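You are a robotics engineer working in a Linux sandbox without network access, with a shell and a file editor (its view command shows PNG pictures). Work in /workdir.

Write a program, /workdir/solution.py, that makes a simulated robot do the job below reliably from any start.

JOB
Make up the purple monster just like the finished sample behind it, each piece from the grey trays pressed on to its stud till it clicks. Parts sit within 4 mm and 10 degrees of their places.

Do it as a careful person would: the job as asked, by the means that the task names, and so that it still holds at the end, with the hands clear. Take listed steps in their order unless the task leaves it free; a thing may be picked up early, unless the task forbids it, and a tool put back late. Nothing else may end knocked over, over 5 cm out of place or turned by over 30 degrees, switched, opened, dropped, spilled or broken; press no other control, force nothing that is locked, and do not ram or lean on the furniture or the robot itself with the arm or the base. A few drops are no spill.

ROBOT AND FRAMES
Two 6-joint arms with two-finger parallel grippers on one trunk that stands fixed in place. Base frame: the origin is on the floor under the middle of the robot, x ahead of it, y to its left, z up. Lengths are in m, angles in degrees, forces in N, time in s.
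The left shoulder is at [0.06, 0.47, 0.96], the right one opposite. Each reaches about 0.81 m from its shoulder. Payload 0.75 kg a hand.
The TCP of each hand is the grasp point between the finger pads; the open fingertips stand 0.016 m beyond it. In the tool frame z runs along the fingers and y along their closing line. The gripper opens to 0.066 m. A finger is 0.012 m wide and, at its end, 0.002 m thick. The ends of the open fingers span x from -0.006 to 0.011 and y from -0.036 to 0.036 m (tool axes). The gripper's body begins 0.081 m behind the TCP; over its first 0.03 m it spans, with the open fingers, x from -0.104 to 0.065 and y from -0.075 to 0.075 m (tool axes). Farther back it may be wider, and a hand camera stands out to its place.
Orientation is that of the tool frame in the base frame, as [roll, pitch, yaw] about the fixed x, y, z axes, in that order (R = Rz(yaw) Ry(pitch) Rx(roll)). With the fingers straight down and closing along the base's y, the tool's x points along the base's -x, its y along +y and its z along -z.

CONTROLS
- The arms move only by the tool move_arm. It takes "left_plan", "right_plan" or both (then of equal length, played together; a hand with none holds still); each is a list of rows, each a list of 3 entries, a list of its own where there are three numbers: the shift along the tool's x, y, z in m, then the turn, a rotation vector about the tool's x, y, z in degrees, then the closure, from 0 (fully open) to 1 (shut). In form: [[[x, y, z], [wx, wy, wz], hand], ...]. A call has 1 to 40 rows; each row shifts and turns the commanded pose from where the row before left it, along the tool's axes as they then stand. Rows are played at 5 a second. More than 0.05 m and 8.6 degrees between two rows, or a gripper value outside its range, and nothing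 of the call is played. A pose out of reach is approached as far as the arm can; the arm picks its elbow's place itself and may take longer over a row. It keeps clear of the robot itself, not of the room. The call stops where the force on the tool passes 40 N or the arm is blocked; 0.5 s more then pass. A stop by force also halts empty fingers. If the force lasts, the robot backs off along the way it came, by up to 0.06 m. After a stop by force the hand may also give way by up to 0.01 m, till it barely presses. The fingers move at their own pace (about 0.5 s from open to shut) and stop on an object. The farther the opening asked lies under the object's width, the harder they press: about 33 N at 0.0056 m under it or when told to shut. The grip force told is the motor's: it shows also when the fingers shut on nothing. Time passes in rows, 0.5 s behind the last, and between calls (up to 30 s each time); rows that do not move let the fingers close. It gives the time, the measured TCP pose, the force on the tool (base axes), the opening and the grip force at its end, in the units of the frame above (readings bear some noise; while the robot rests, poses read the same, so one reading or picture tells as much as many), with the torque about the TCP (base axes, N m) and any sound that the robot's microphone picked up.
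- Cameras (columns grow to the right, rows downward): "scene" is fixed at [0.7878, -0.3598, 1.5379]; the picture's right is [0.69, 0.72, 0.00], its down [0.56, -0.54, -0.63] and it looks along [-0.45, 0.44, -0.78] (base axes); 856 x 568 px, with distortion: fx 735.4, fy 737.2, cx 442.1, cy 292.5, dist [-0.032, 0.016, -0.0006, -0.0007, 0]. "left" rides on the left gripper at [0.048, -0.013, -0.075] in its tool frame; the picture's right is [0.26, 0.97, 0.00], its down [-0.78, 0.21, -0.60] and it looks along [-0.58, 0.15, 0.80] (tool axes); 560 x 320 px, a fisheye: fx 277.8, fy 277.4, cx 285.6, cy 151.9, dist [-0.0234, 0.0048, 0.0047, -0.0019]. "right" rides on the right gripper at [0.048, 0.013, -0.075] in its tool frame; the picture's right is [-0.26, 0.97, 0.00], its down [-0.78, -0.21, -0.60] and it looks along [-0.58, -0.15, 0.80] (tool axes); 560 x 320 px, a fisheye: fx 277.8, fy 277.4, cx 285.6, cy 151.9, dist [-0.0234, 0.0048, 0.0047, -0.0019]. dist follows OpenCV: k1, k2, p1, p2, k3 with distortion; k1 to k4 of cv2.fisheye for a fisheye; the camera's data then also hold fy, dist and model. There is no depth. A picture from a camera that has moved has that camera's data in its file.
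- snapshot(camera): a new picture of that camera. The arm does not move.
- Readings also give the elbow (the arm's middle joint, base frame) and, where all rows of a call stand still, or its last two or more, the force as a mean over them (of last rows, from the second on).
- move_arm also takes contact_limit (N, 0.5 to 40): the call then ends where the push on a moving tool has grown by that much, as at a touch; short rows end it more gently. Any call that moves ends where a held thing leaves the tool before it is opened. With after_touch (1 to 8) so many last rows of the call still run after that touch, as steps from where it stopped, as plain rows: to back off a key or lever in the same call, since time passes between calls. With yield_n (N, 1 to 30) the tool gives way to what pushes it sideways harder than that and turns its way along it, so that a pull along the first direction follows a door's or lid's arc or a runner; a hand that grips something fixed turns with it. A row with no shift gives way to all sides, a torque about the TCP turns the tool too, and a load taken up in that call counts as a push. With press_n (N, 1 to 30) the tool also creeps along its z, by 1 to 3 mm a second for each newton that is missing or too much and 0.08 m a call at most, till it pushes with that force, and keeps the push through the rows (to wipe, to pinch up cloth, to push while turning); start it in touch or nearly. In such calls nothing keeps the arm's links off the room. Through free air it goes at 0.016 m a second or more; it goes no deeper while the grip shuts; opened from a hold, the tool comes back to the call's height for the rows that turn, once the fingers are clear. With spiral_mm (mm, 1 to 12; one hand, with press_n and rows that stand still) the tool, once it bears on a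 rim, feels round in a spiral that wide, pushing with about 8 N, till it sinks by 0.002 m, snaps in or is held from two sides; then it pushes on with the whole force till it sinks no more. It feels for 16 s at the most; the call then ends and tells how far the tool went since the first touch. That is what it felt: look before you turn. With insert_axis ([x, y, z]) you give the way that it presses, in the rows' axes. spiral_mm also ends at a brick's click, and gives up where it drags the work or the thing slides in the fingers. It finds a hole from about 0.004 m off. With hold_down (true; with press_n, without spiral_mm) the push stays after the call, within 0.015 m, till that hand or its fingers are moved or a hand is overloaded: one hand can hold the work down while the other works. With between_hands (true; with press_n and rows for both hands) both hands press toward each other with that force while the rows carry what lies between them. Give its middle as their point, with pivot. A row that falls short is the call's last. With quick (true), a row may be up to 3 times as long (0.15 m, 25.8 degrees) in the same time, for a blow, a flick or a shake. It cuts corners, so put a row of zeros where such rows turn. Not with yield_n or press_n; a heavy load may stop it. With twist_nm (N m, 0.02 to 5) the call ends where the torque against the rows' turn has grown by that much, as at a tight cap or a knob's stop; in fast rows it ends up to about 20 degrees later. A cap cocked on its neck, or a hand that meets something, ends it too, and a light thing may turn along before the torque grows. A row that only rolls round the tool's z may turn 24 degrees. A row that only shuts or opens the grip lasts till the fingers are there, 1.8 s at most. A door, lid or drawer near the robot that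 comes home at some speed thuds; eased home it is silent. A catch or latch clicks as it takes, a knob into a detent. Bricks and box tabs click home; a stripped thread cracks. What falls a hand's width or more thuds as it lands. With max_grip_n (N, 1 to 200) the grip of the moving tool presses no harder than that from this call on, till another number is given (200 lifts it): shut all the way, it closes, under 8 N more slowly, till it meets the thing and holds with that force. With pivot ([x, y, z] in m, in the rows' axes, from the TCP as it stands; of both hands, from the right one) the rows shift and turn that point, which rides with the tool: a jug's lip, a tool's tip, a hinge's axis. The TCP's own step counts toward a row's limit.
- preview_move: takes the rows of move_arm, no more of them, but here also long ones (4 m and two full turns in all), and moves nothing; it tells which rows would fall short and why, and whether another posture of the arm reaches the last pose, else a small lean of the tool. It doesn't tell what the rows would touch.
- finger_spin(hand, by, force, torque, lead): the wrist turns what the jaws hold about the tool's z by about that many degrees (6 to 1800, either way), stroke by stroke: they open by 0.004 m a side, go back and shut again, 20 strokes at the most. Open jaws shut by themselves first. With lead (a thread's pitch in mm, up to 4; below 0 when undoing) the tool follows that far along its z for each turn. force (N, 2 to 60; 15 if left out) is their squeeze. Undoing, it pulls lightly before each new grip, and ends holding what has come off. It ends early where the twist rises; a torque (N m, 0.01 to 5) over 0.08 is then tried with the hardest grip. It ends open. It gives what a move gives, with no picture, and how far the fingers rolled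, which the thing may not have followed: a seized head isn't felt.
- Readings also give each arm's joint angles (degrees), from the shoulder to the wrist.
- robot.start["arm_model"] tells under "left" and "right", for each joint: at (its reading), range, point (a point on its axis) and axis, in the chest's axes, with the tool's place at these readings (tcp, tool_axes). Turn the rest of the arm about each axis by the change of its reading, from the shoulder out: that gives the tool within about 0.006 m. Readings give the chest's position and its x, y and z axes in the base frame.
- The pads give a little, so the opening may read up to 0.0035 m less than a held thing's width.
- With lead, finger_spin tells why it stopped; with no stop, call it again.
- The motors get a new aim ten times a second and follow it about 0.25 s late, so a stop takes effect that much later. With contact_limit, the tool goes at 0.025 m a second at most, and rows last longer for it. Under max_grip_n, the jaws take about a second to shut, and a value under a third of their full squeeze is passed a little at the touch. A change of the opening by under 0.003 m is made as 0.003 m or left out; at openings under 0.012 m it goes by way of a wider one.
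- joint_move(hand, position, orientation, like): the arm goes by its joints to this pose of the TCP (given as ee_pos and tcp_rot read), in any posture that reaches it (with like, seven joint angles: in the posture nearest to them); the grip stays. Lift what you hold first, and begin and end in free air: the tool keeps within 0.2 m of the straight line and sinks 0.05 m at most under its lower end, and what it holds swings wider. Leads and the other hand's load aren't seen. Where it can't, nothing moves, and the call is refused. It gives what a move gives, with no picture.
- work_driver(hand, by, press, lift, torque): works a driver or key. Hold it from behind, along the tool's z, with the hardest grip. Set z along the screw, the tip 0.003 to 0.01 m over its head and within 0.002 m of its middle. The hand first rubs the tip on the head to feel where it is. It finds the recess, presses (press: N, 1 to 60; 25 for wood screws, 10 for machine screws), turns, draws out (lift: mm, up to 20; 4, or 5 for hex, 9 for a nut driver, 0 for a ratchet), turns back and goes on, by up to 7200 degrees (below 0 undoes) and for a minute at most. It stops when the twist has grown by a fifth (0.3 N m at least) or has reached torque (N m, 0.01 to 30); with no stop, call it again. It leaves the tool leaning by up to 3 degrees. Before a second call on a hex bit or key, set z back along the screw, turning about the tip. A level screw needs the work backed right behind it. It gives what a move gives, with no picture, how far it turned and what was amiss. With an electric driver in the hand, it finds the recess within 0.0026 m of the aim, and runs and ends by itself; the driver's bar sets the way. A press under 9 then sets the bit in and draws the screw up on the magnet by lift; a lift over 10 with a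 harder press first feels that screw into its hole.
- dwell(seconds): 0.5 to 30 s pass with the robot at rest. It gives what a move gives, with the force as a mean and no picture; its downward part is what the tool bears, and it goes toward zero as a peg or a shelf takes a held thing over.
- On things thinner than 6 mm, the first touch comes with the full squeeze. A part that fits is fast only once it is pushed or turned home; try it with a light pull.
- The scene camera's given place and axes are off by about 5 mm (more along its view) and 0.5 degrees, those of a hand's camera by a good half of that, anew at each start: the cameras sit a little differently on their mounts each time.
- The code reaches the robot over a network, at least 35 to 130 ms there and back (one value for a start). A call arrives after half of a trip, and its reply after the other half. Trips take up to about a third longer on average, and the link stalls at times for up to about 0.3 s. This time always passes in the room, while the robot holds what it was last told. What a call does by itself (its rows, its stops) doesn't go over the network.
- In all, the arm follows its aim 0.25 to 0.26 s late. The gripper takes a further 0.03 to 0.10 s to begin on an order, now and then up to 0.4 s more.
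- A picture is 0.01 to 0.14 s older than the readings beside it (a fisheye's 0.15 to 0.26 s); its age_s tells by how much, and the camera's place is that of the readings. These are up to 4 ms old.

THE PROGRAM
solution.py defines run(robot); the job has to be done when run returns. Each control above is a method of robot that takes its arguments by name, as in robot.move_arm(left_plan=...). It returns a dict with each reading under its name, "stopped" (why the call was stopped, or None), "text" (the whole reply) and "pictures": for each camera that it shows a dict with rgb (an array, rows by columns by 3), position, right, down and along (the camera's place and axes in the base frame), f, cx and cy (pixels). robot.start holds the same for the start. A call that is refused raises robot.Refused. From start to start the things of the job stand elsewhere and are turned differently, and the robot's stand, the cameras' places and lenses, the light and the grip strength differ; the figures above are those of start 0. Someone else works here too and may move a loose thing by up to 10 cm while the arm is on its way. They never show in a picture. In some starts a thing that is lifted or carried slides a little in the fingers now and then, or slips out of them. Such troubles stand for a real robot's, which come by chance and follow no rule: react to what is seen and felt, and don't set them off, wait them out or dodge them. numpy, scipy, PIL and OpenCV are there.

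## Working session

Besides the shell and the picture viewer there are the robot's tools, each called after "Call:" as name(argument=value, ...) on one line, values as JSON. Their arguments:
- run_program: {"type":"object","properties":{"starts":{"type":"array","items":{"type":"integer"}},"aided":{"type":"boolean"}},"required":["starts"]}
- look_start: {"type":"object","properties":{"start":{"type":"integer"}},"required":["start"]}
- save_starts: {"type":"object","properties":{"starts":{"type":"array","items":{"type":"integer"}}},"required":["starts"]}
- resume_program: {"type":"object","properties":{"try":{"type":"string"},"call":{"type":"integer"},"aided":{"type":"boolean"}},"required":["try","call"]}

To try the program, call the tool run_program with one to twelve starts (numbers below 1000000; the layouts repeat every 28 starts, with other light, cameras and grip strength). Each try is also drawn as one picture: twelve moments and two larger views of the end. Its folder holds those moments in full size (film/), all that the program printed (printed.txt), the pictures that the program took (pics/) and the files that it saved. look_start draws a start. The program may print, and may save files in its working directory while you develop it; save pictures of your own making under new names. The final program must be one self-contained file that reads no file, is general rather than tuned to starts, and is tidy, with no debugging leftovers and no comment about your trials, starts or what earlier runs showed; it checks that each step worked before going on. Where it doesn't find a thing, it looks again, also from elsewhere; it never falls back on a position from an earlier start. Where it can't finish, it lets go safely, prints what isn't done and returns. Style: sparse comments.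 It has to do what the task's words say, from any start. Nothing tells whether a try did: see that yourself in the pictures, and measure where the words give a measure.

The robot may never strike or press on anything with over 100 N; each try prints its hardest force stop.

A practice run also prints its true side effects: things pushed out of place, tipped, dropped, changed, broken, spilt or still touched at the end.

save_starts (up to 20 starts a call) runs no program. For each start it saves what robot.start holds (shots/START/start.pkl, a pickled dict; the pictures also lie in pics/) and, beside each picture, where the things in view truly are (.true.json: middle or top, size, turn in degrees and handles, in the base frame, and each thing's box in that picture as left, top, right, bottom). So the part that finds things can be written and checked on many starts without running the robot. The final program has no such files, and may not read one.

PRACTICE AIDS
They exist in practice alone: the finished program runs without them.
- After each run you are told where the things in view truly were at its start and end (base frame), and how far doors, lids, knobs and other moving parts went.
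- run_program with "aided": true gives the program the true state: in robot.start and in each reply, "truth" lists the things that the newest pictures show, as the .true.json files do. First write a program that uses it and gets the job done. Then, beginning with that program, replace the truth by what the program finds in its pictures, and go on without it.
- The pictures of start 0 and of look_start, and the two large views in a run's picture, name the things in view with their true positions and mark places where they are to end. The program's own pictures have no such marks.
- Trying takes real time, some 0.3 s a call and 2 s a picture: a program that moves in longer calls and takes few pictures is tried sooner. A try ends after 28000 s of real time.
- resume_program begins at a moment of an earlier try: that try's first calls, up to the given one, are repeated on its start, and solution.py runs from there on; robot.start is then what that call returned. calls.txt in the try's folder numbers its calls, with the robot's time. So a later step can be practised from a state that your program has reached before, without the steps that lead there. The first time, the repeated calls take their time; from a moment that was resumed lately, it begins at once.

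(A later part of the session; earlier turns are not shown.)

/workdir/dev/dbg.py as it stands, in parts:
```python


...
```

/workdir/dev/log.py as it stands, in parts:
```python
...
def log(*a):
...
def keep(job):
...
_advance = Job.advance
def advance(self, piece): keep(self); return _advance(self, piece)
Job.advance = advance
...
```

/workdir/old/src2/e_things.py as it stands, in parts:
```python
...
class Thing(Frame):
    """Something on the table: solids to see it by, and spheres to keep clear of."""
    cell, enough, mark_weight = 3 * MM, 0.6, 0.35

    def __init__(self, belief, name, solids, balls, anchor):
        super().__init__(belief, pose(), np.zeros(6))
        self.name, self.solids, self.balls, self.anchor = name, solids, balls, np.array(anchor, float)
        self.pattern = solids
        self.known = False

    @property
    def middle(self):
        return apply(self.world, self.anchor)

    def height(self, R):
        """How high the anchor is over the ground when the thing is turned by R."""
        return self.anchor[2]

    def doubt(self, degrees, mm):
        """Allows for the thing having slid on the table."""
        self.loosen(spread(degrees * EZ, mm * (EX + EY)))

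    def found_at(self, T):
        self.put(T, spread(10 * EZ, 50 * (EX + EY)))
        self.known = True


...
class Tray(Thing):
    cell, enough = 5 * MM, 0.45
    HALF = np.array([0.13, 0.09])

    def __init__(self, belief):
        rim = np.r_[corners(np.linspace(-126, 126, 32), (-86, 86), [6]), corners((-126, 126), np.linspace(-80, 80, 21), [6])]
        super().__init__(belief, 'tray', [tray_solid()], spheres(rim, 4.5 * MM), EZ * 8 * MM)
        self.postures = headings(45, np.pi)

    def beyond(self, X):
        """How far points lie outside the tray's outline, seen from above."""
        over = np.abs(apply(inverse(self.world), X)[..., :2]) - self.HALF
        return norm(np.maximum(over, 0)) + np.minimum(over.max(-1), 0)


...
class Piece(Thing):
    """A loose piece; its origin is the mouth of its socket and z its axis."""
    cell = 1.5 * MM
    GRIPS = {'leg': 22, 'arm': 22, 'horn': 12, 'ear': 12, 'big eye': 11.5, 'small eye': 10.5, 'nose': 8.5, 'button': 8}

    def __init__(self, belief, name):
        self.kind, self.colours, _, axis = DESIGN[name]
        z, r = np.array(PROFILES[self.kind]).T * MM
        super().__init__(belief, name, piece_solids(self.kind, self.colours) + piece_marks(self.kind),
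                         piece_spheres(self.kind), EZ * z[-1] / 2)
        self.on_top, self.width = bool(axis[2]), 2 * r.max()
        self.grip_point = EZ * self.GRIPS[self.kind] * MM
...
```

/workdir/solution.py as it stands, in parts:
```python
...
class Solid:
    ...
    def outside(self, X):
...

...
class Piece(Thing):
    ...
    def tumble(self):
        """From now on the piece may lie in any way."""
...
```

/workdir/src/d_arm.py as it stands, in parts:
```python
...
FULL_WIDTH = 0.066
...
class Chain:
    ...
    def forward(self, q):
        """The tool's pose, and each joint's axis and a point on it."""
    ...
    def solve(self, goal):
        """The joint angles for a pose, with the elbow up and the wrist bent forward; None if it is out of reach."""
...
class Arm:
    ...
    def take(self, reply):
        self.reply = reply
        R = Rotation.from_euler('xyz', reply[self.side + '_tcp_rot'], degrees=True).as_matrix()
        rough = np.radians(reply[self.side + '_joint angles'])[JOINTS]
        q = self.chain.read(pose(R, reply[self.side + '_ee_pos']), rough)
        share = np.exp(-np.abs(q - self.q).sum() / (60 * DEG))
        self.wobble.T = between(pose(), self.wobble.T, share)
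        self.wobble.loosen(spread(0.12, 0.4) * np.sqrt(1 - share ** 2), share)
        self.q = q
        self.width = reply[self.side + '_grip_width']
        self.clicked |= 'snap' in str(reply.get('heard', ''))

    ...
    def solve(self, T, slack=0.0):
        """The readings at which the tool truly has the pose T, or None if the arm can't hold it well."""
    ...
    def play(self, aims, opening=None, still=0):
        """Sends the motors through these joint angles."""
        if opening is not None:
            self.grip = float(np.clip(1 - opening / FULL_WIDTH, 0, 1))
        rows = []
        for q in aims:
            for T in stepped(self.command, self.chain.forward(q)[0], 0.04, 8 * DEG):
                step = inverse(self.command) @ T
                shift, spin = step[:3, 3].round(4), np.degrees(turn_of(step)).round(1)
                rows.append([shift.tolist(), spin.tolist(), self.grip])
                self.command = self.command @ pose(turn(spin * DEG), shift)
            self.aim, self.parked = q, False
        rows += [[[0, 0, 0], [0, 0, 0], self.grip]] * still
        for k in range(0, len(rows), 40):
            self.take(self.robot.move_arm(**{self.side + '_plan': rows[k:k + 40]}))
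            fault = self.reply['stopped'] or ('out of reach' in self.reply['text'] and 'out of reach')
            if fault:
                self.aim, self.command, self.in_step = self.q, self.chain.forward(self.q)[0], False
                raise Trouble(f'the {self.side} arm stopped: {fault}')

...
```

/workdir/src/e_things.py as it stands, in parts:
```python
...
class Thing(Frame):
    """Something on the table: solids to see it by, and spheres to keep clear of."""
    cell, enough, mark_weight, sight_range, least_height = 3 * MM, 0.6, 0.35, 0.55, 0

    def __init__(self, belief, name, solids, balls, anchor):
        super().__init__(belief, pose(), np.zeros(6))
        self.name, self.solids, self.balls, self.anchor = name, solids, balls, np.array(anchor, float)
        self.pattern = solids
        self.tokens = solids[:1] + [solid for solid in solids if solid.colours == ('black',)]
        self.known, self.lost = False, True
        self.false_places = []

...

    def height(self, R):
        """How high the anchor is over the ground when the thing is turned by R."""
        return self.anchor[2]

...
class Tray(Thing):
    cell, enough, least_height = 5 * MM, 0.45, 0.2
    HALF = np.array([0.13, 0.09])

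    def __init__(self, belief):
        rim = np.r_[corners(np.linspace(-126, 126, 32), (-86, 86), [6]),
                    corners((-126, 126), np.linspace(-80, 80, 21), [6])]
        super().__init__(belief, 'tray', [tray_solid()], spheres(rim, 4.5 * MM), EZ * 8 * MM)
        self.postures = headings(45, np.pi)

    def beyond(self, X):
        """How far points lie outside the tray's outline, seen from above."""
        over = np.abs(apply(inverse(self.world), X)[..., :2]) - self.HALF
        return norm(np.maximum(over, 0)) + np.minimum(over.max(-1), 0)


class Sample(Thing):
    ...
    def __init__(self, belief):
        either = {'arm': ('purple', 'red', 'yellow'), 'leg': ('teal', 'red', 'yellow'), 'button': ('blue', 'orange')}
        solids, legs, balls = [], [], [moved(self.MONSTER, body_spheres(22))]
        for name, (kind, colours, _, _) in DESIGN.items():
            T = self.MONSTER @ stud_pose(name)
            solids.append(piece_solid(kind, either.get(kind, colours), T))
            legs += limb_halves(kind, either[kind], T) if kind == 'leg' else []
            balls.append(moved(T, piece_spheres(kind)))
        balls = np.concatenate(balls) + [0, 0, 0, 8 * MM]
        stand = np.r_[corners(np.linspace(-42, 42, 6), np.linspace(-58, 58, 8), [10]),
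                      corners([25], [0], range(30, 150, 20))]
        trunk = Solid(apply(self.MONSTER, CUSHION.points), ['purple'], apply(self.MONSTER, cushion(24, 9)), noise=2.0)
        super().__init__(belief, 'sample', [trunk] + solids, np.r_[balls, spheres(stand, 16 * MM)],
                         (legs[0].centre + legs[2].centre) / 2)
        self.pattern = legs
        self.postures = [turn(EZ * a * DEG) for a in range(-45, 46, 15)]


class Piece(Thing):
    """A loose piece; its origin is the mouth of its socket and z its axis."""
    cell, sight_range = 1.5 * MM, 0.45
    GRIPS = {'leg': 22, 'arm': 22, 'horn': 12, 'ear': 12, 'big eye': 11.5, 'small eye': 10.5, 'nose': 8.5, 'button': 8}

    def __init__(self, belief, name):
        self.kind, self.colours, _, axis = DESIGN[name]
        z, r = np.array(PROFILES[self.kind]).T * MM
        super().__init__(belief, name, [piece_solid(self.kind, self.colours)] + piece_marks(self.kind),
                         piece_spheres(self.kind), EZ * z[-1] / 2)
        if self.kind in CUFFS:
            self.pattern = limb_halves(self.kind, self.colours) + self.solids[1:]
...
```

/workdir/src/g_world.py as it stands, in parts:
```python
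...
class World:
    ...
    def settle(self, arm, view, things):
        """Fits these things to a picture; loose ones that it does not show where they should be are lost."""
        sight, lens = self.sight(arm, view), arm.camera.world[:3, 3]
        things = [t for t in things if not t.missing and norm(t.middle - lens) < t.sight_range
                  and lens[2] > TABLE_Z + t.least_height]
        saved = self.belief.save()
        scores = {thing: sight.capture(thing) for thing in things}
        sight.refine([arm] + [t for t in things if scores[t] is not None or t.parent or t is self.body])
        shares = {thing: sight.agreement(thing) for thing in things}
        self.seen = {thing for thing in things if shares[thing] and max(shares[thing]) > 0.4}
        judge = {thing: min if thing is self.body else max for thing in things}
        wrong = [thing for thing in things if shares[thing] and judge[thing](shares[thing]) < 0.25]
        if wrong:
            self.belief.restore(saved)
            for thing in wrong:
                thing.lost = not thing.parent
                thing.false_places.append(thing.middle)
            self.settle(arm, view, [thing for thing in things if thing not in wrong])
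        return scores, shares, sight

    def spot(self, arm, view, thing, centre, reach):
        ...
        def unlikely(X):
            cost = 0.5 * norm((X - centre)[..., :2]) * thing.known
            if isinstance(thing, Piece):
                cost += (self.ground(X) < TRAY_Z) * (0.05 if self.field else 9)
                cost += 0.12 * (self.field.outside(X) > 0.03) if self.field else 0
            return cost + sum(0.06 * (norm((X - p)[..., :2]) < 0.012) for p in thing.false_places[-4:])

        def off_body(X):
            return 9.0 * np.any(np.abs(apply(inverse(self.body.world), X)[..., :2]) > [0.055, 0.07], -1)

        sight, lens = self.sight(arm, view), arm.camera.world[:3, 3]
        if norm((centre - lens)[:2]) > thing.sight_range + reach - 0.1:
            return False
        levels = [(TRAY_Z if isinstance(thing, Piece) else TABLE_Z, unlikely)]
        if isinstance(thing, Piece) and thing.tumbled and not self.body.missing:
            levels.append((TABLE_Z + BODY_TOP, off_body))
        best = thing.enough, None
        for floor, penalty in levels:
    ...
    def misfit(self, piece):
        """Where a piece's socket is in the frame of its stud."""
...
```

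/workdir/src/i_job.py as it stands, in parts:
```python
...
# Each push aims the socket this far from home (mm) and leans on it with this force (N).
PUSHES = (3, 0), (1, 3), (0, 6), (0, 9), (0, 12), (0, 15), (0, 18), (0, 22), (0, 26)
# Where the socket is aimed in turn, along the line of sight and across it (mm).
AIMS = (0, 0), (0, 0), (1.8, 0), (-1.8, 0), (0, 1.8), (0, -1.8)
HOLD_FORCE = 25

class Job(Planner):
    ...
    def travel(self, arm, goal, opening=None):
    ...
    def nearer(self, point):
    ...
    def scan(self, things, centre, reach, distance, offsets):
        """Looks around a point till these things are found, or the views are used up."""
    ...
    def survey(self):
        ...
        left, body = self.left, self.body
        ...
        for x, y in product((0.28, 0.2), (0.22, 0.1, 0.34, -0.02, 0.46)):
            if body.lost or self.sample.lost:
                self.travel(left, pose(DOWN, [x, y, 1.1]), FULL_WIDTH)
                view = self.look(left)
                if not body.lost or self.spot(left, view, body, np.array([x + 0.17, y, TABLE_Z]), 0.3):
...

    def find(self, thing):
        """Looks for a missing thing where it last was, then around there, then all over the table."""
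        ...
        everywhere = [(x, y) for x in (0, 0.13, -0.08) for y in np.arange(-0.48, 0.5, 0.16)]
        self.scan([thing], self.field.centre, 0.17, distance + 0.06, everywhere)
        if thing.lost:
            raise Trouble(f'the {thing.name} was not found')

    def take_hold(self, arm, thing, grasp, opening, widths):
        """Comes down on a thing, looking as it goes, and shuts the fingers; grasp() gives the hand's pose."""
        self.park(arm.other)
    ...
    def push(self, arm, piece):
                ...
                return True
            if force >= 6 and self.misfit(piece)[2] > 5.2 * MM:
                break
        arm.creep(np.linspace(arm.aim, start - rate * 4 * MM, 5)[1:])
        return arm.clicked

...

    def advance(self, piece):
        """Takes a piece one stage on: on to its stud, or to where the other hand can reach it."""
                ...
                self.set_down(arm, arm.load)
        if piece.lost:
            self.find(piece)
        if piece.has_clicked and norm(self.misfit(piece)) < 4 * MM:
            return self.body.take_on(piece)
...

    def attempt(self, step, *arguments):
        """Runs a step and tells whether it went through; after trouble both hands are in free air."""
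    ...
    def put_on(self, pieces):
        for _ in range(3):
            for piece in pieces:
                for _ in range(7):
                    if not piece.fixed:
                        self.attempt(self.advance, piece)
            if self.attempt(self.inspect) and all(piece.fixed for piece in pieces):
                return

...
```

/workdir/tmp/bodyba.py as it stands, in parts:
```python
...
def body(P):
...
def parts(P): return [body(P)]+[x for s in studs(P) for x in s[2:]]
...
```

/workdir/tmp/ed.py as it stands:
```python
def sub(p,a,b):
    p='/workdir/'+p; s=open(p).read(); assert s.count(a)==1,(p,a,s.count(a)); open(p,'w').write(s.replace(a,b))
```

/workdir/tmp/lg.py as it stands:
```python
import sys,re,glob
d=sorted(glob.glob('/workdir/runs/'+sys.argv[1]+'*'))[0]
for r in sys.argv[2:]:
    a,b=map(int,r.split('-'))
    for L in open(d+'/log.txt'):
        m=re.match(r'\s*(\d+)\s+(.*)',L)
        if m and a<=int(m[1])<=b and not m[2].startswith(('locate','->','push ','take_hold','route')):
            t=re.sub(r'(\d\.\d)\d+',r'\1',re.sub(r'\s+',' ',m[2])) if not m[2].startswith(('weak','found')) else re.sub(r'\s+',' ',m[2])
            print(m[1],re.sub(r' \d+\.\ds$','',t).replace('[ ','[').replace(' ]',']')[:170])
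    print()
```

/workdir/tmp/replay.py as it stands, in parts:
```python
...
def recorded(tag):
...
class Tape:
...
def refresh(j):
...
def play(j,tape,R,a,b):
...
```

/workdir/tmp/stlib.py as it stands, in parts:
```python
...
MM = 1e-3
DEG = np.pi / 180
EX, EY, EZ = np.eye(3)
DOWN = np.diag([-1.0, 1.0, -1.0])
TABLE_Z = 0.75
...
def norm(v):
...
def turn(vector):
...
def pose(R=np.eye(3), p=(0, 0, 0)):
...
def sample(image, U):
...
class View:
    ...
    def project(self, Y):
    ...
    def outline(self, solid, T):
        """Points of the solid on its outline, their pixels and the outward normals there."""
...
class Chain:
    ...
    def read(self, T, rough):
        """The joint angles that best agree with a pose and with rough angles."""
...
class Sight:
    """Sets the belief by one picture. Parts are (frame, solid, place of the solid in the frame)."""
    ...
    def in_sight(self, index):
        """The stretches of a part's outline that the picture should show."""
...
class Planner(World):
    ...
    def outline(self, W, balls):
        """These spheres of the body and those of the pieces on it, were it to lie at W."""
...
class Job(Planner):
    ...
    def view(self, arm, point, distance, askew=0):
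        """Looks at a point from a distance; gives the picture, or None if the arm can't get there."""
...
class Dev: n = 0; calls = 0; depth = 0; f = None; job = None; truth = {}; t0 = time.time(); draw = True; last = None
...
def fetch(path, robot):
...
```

```bash
cd /workdir/tmp && python lg.py 021_start0 27-55 | head -40; cat vm.py; cat replay.py | head -40
```

```text
30 look 12 left <531 265 854 h-171 t0> tool 1.8 0.3 body 0.2 -0.1
32 look 13 left <530 265 840 h-171 t0> tool 0.1 0.1 body 0.1 0.0
35 arrive [-0.1 -0.8 0.5] 2
41 look 14 left <433 148 862 h-121 t0> tool 1.0 0.3 body 0.2 -0.0
41 station [red-handed arm second ear]
41 TROUBLE no hand can take the red-handed arm
41 recover
43 advance red-handed arm
43 present red-handed arm
43 station [red-handed arm second ear]
43 TROUBLE no hand can take the red-handed arm
43 recover
45 advance red-handed arm
45 present red-handed arm
45 station [red-handed arm second ear]
45 TROUBLE no hand can take the red-handed arm
45 recover
47 advance red-handed arm
47 present red-handed arm
47 station [red-handed arm second ear]
47 TROUBLE no hand can take the red-handed arm
47 recover
49 advance red-handed arm
49 present red-handed arm
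49 station [red-handed arm second ear]
49 TROUBLE no hand can take the red-handed arm
49 recover
51 advance red-handed arm
51 present red-handed arm
51 station [red-handed arm second ear]
51 TROUBLE no hand can take the red-handed arm
51 recover
53 advance red-handed arm
53 present red-handed arm
53 station [red-handed arm second ear]
53 TROUBLE no hand can take the red-handed arm
53 recover
55 advance second ear
55 present second ear
55 station [second ear red-handed arm]
import sys,cv2,numpy as np,glob
d=sorted(glob.glob('/workdir/runs/'+sys.argv[1]+'*'))[0]
crop=None; a=sys.argv[2:]
if a[0][0]=='c': crop=[int(x) for x in a[0][1:].split(',')]; a=a[1:]
ims=[]
for n in a:
    im=cv2.imread(d+'/v%03d.jpg'%int(n))
    if crop: im=cv2.resize(im[crop[1]:crop[3],crop[0]:crop[2]],None,fx=1.5,fy=1.5)
    cv2.putText(im,n,(5,20),0,.7,(255,255,0),2); ims.append(im)
w=max(1,1700//ims[0].shape[1]); w=min(w,len(ims))
while len(ims)%w: ims.append(ims[0]*0)
cv2.imwrite('/workdir/tmp/z.png',np.vstack([np.hstack(ims[i:i+w]) for i in range(0,len(ims),w)]))
"""replay.py RUN from_call to_call : feeds the recorded replies to the present code (log in tmp/rep/)"""
import sys,os,glob
os.environ['OMP_NUM_THREADS']=os.environ['OPENBLAS_NUM_THREADS']='1'
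sys.path.insert(0,'/workdir/tmp'); from rp import replies
src=''.join(open(p).read() for p in sorted(glob.glob('/workdir/src/*.py'))+['/workdir/dev/dbg.py','/workdir/dev/log.py'])
lib='/workdir/tmp/replib.py'; open(lib,'w').write(src); exec(compile(src,lib,'exec'))
def recorded(tag):
    d,start,R=replies(tag); pics=[p for p in sorted(glob.glob(d+'/pics/*.png'),key=lambda p:int(os.path.basename(p).split('_')[0])) if not os.path.basename(p).startswith('000')]; it=iter(pics)
    for n,k,r in R:
        for c in r['pictures']: r['pictures'][c]['path']=next(it)
    return d,start,R
def picture(r):
    p=dict(list(r['pictures'].values())[0]); p['rgb']=cv2.imread(p['path'])[:,:,::-1]; return p
class Tape:
    def snapshot(s,camera): return {'pictures':{camera:s.pic}}
def refresh(j):
    new=Job(type('R',(),{'start':start}))
    for t,f in zip(j.things,new.things):
        for a in ('solids','tokens')+(('pattern',) if isinstance(t,Piece) else ()): setattr(t,a,getattr(f,a))
        for a in vars(f): vars(t).setdefault(a,getattr(f,a))
    for a in vars(new): vars(j).setdefault(a,getattr(new,a))
def play(j,tape,R,a,b):
    for c in range(a,min(b,len(R))):
        n,k,r=R[c]; Dev.calls=c+1
        if n=='snapshot':
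            tape.pic=picture(r)
            try: j.look(getattr(j,k['camera']))
            except Trouble as e: log('TROUBLE',e)
            continue
        arm=[x for x in j.arms if x.side+'_plan' in k or k.get('hand')==x.side][0]; arm.take(r)
        if n!='move_arm': continue
        g=k[arm.side+'_plan'][-1][2]
        if g==1 and not arm.load and arm.width>.003:
            t=j.body if arm.width<.009 else min([p for p in j.pieces if not p.fixed and p.known],key=lambda p:norm(p.middle-arm.world[:3,3])); t.hang_on(arm); arm.load=t; arm.clicked=False
            if t is not j.body: t.loosen(spread(np.array([3,1,3]),np.array([.4,2,.4]))); t.tie(np.array([np.zeros(3),2*t.anchor]),[EY,EY],0,.15*MM,arm)
        if 'snap' in str(r.get('heard')): log('pushed',j.misfit(arm.load)/MM,'snap')
        if g<1 and arm.load:
            t=arm.load; arm.load=None; t.hang_on(None)
            if t is j.body: W=t.world; t.put(pose(turn(EZ*heading(W[:3,0])),[*W[:2,3],TABLE_Z]),spread(6*EZ,3*(EX+EY)))
            elif arm.clicked: j.body.take_on(t); j.body.doubt(2,2)
```

```bash
cd /workdir/tmp && sed -n 40,80p replay.py; python vm.py 021_start0 12 13 14 15
```

```text
            elif arm.clicked: j.body.take_on(t); j.body.doubt(2,2)
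            else: t.loosen(spread(2,1))
if __name__=='__main__':
    d,start,R=recorded(sys.argv[1]); os.makedirs('/workdir/runs/rep',exist_ok=True); os.chdir('/workdir/runs/rep'); tape=Tape()
    for span in sys.argv[2:]:
        a,b=map(int,span.split('-')); a=max(c for c in [int(p[-8:-4]) for p in glob.glob(d+'/state*.pkl')] if c<=a)
        j=fetch(d+'/state%04d.pkl'%a,tape); refresh(j); play(j,tape,R,a,b)
```

View /workdir/tmp/z.png

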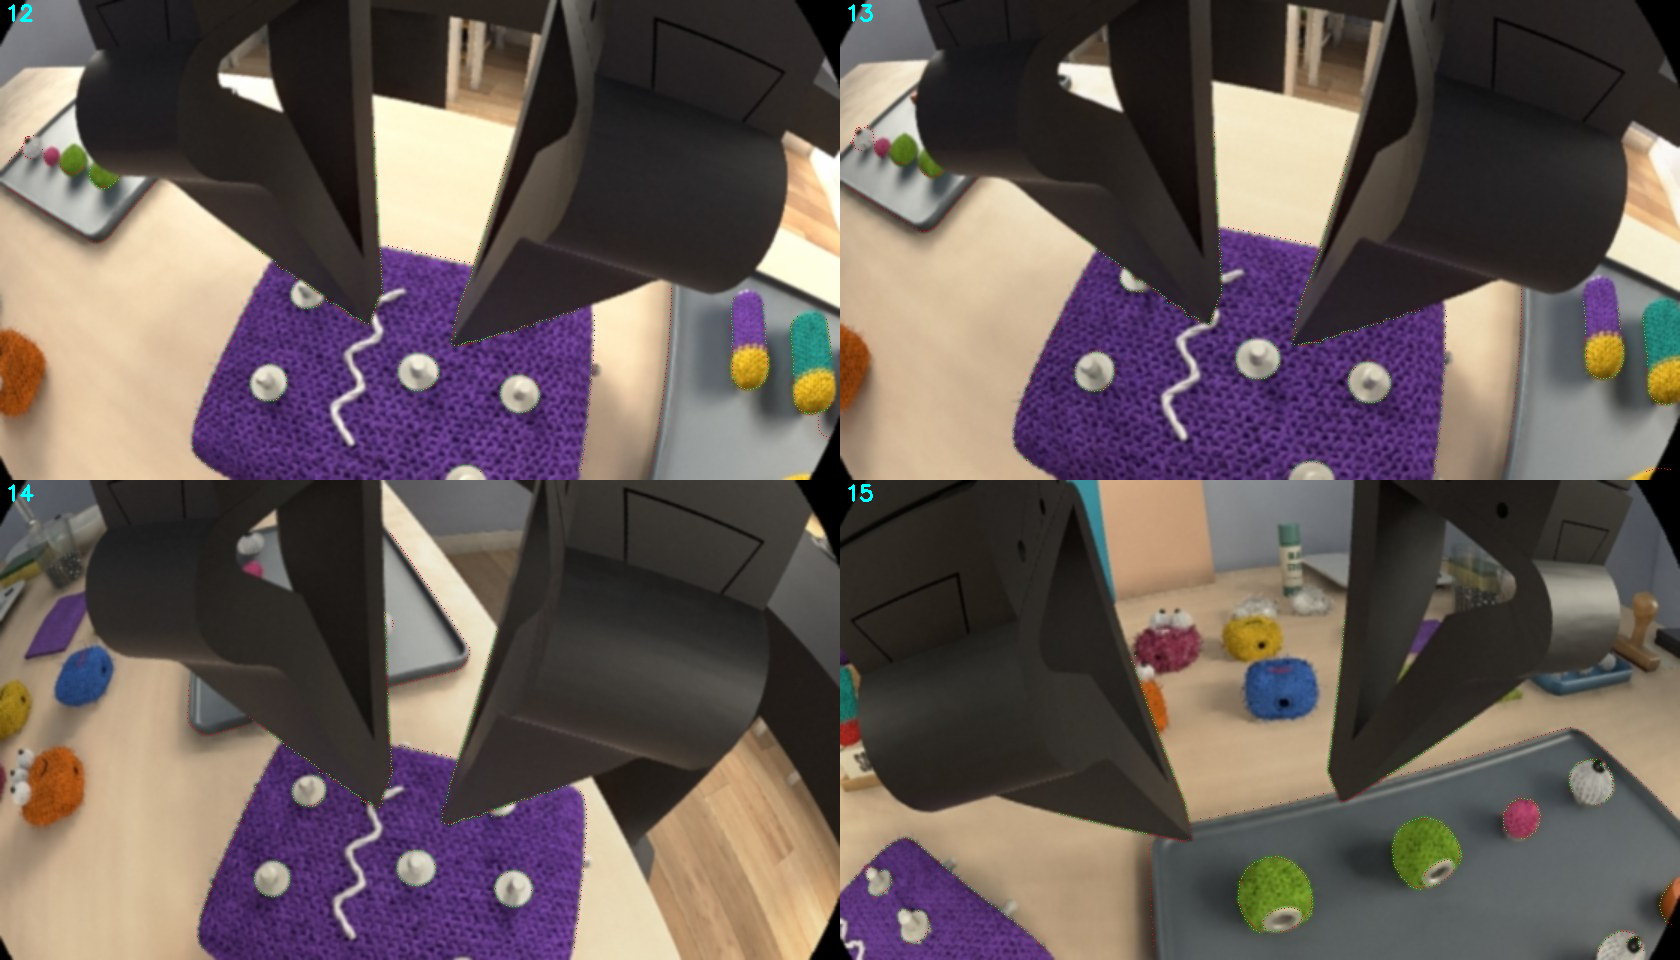

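```bash
cd /workdir/tmp && cat > q2.py <<'EOF'
import sys; sys.argv=['x']
exec(open('replay.py').read().split("if __name__")[0])
d,start,R=recorded('021_start0'); os.chdir('/workdir/runs/rep'); tape=Tape(); Dev.f=open('/dev/null','w')
j=fetch(d+'/state0026.pkl',tape); refresh(j)
_c=Sight.capture
def cap(s,t):
    b=t.middle; r=_c(s,t)
    if t.name=='red-handed arm':
        k=[k for k,p in enumerate(s.parts) if p[0] is t][0]
        print(Dev.calls,'capture',r,b/MM,t.middle/MM,len(s.in_sight(k)[0]),len(s.view.outline(s.parts[k][1],s.placed[k])[0]),s.view.project(s.centres[k]))
    return r
Sight.capture=cap
play(j,tape,R,26,43)
print([p.middle for p in j.pieces if p.name=='red-handed arm'])
EOF
python q2.py
```

```text
30 capture None [461.11 507.04 762.6 ] [461.11 507.04 762.6 ] 9 63 [ 2.44 57.44]
32 capture None [461.48 506.89 762.59] [461.48 506.89 762.59] 0 64 [-6.38 64.06]
41 capture None [461.38 506.99 762.6 ] [461.38 506.99 762.6 ] 0 55 [ 210.43 -207.64]
[array([0.46, 0.51, 0.76])]
```

```bash
cd /workdir/tmp && python - <<'EOF'
from ed import sub
# view range
sub('src/e_things.py',"""    cell, enough, mark_weight, sight_range, least_height = 3 * MM, 0.6, 0.35, 0.55, 0
""","""    cell, enough, mark_weight = 3 * MM, 0.6, 0.35
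""")
sub('src/e_things.py',"""    def height(self, R):
        \"\"\"How high the anchor""","""    def sight_range(self, lens):
        \"\"\"How far off the thing is still seen well from a lens.\"\"\"
        return 0.55

    def height(self, R):
        \"\"\"How high the anchor""")
sub('src/e_things.py',"""    cell, enough, least_height = 5 * MM, 0.45, 0.2
""","""    cell, enough = 5 * MM, 0.45
""")
sub('src/e_things.py',"""    def beyond(self, X):""","""    def sight_range(self, lens):
        return 0.55 if lens[2] > TABLE_Z + 0.2 else 0

    def beyond(self, X):""")
sub('src/e_things.py',"""        self.postures = [turn(EZ * a * DEG) for a in range(-45, 46, 15)]
""","""        self.postures = [turn(EZ * a * DEG) for a in range(-45, 46, 15)]

    def sight_range(self, lens):
        return 0.75
""")
sub('src/e_things.py',"""    cell, sight_range = 1.5 * MM, 0.45
""","""    cell = 1.5 * MM
""")
sub('src/e_things.py',"""    def height(self, R):
        return ((self.anchor""","""    def sight_range(self, lens):
        return min(0.45, 0.15 + 0.9 * (lens[2] - TABLE_Z))

    def height(self, R):
        return ((self.anchor""")
sub('src/g_world.py',"""        things = [t for t in things if not t.missing and norm(t.middle - lens) < t.sight_range
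                  and lens[2] > TABLE_Z + t.least_height]
""","""        things = [t for t in things if not t.missing and norm(t.middle - lens) < t.sight_range(lens)]
""")
sub('src/g_world.py',"thing.sight_range + reach - 0.1","thing.sight_range(lens) + reach - 0.1")
# survey
sub('src/i_job.py',"""            if body.lost or self.sample.lost:
                self.travel(left, pose(DOWN, [x, y, 1.1]), FULL_WIDTH)
""","""            T = pose(DOWN, [x, y, 1.1])
            if (body.lost or self.sample.lost) and left.solve(T) is not None:
                self.travel(left, T, FULL_WIDTH)
""")
# stops
sub('src/d_arm.py',"""                self.aim, self.command, self.in_step = self.q, self.chain.forward(self.q)[0], False
""","""                for arm in (self, self.other) if self.reply['stopped'] else (self,):
                    arm.take(self.reply)
                    arm.aim, arm.command, arm.in_step = arm.q, arm.chain.forward(arm.q)[0], False
""")
sub('src/d_arm.py',"""        self.width = reply[self.side + '_grip_width']
""","""        self.width, self.force = reply[self.side + '_grip_width'], norm(reply[self.side + '_contact_force'])
""")
sub('src/i_job.py',"(0, 18), (0, 22), (0, 26)","(0, 18), (0, 22), (0, 26), (0, 30), (0, 35)")
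sub('src/i_job.py',"HOLD_FORCE = 25","HOLD_FORCE = 22")
sub('src/i_job.py',"""            if force >= 6 and self.misfit(piece)[2] > 5.2 * MM:
                break
""","""            left = self.misfit(piece)[2]
            if (force >= 6 and left > 5.2 * MM) or left < -6 * MM or arm.force > 30:
                break
""")
sub('src/i_job.py',"""            for piece in pieces:
                for _ in range(7):
                    if not piece.fixed:
                        self.attempt(self.advance, piece)
""","""            for piece in pieces:
                troubles = 0
                for _ in range(8):
                    if not piece.fixed and troubles < 4 and not self.attempt(self.advance, piece, troubles > 0):
                        troubles += 1
""")
sub('src/i_job.py',"""    def advance(self, piece):""","""    def advance(self, piece, look_again):""")
sub('src/i_job.py',"""        if piece.lost:
            self.find(piece)
""","""        if look_again and not piece.lost:
            self.view(self.nearer(piece.middle), piece.middle, 0.2)
        if piece.lost:
            self.find(piece)
""")
sub('dev/log.py',"def advance(self, piece): keep(self); return _advance(self, piece)","def advance(self, *a): keep(self); return _advance(self, *a)")
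EOF
python fs.py 021_start0; python fs.py 021_start2; grep -n "stop" /workdir/runs/021_start0/calls.txt | head
```

```text
_start0 left second ear    8 push [ 2 10  2] hold [ 1  0 29] [ 0  0 31] moved [-0.3  0.8  0. ]
_start0 left first horn    8 push [ 0 12  0] hold [ 0  0 30] [-3 -5 34] moved [-0.3 -0.4  0.2]
_start0 left second horn   8 push [ 0 12  0] hold [ 2  3 31] [-4 -6 35] moved [ 0.2 -1.1  0. ]
_start0 left yellow-handed 7 push [-1 12  2] hold [ 0  1 30] [-3 -6 33] moved [-0.2 -0.9 -0.2]
_start0 left first ear     7 push [-5 14  3] hold [-1 -1 31] [-1 -1 30] moved [0.2 0.7 0. ]
_start0 left red-footed le 7 push [ 8  7 -6] hold [-2 -2 27] [-4 -8 33] moved [ 0.4  0.7 -0.1]
_start0 left yellow-footed 9 push [ 8 10 -5] hold [-3 -4 29] [-4 -8 34] moved [-0.3  0.3 -0.2]
_start0 left red-handed ar 8 push [ 4 10  1] hold [-3 -7 29] [ 0 -1 29] moved [ 1.1  0.3 -0.1]
_start2 left yellow-handed 6 push [-1 11  1] hold [-1 -2 30] [-2 -5 34] moved [ 0.1 -0.2 -0.1]
_start2 left first ear     6 push [-3 12  3] hold [-1 -2 29] [-3 -6 31] moved [ 0.3 -0.3 -0.1]
_start2 left first horn    7 push [-2 11  1] hold [-2  0 29] [-1 -3 33] moved [ 0.  -0.4 -0.1]
_start2 left second horn   8 push [ 0 14  2] hold [ 1  0 31] [-2 -6 35] moved [ 0.6 -0.8  0. ]
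_start2 left red-handed ar 6 push [-2 10  1] hold [-3 -5 31] [-3 -6 33] moved [ 0.4 -0.1 -0.1]
_start2 left second ear    7 push [ 2 10  1] hold [-1 -1 26] [ 0 -1 29] moved [-0.1  0.5 -0.1]
_start2 left red-footed le 5 push [-5 10  1] hold [-2 -4 29] [-2 -5 32] moved [ 0.8 -0.8 -0.2]
_start2 left yellow-footed 6 push [-9 13  2] hold [ 0  0 32] [-2 -3 33] moved [ 1.2 -0.8  0.1]
```

```bash
cd /workdir/tmp && python - <<'EOF'
from ed import sub
sub('src/g_world.py',"""                cost += 0.12 * (self.field.outside(X) > 0.03) if self.field else 0
""","""                cost += (self.field.outside(X) > 0.02) * (0.12 if thing.tumbled else 9) if self.field else 0
""")
sub('src/i_job.py',"""        self.scan([thing], self.field.centre, 0.17, distance + 0.06, everywhere)
        if thing.lost:
""","""        self.scan([thing], self.field.centre, 0.17, distance + 0.06, everywhere)
        if thing.lost and isinstance(thing, Piece) and not thing.tumbled:
            thing.tumble()
            self.find(thing)
        if thing.lost:
""")
EOF
cd .. && python build.py solution.py dev/dbg.py dev/log.py && cd tmp && timeout 500 python dry.py 1
```

```text
1 left over [] drags 6 relays 3 right 0 21s {}
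```

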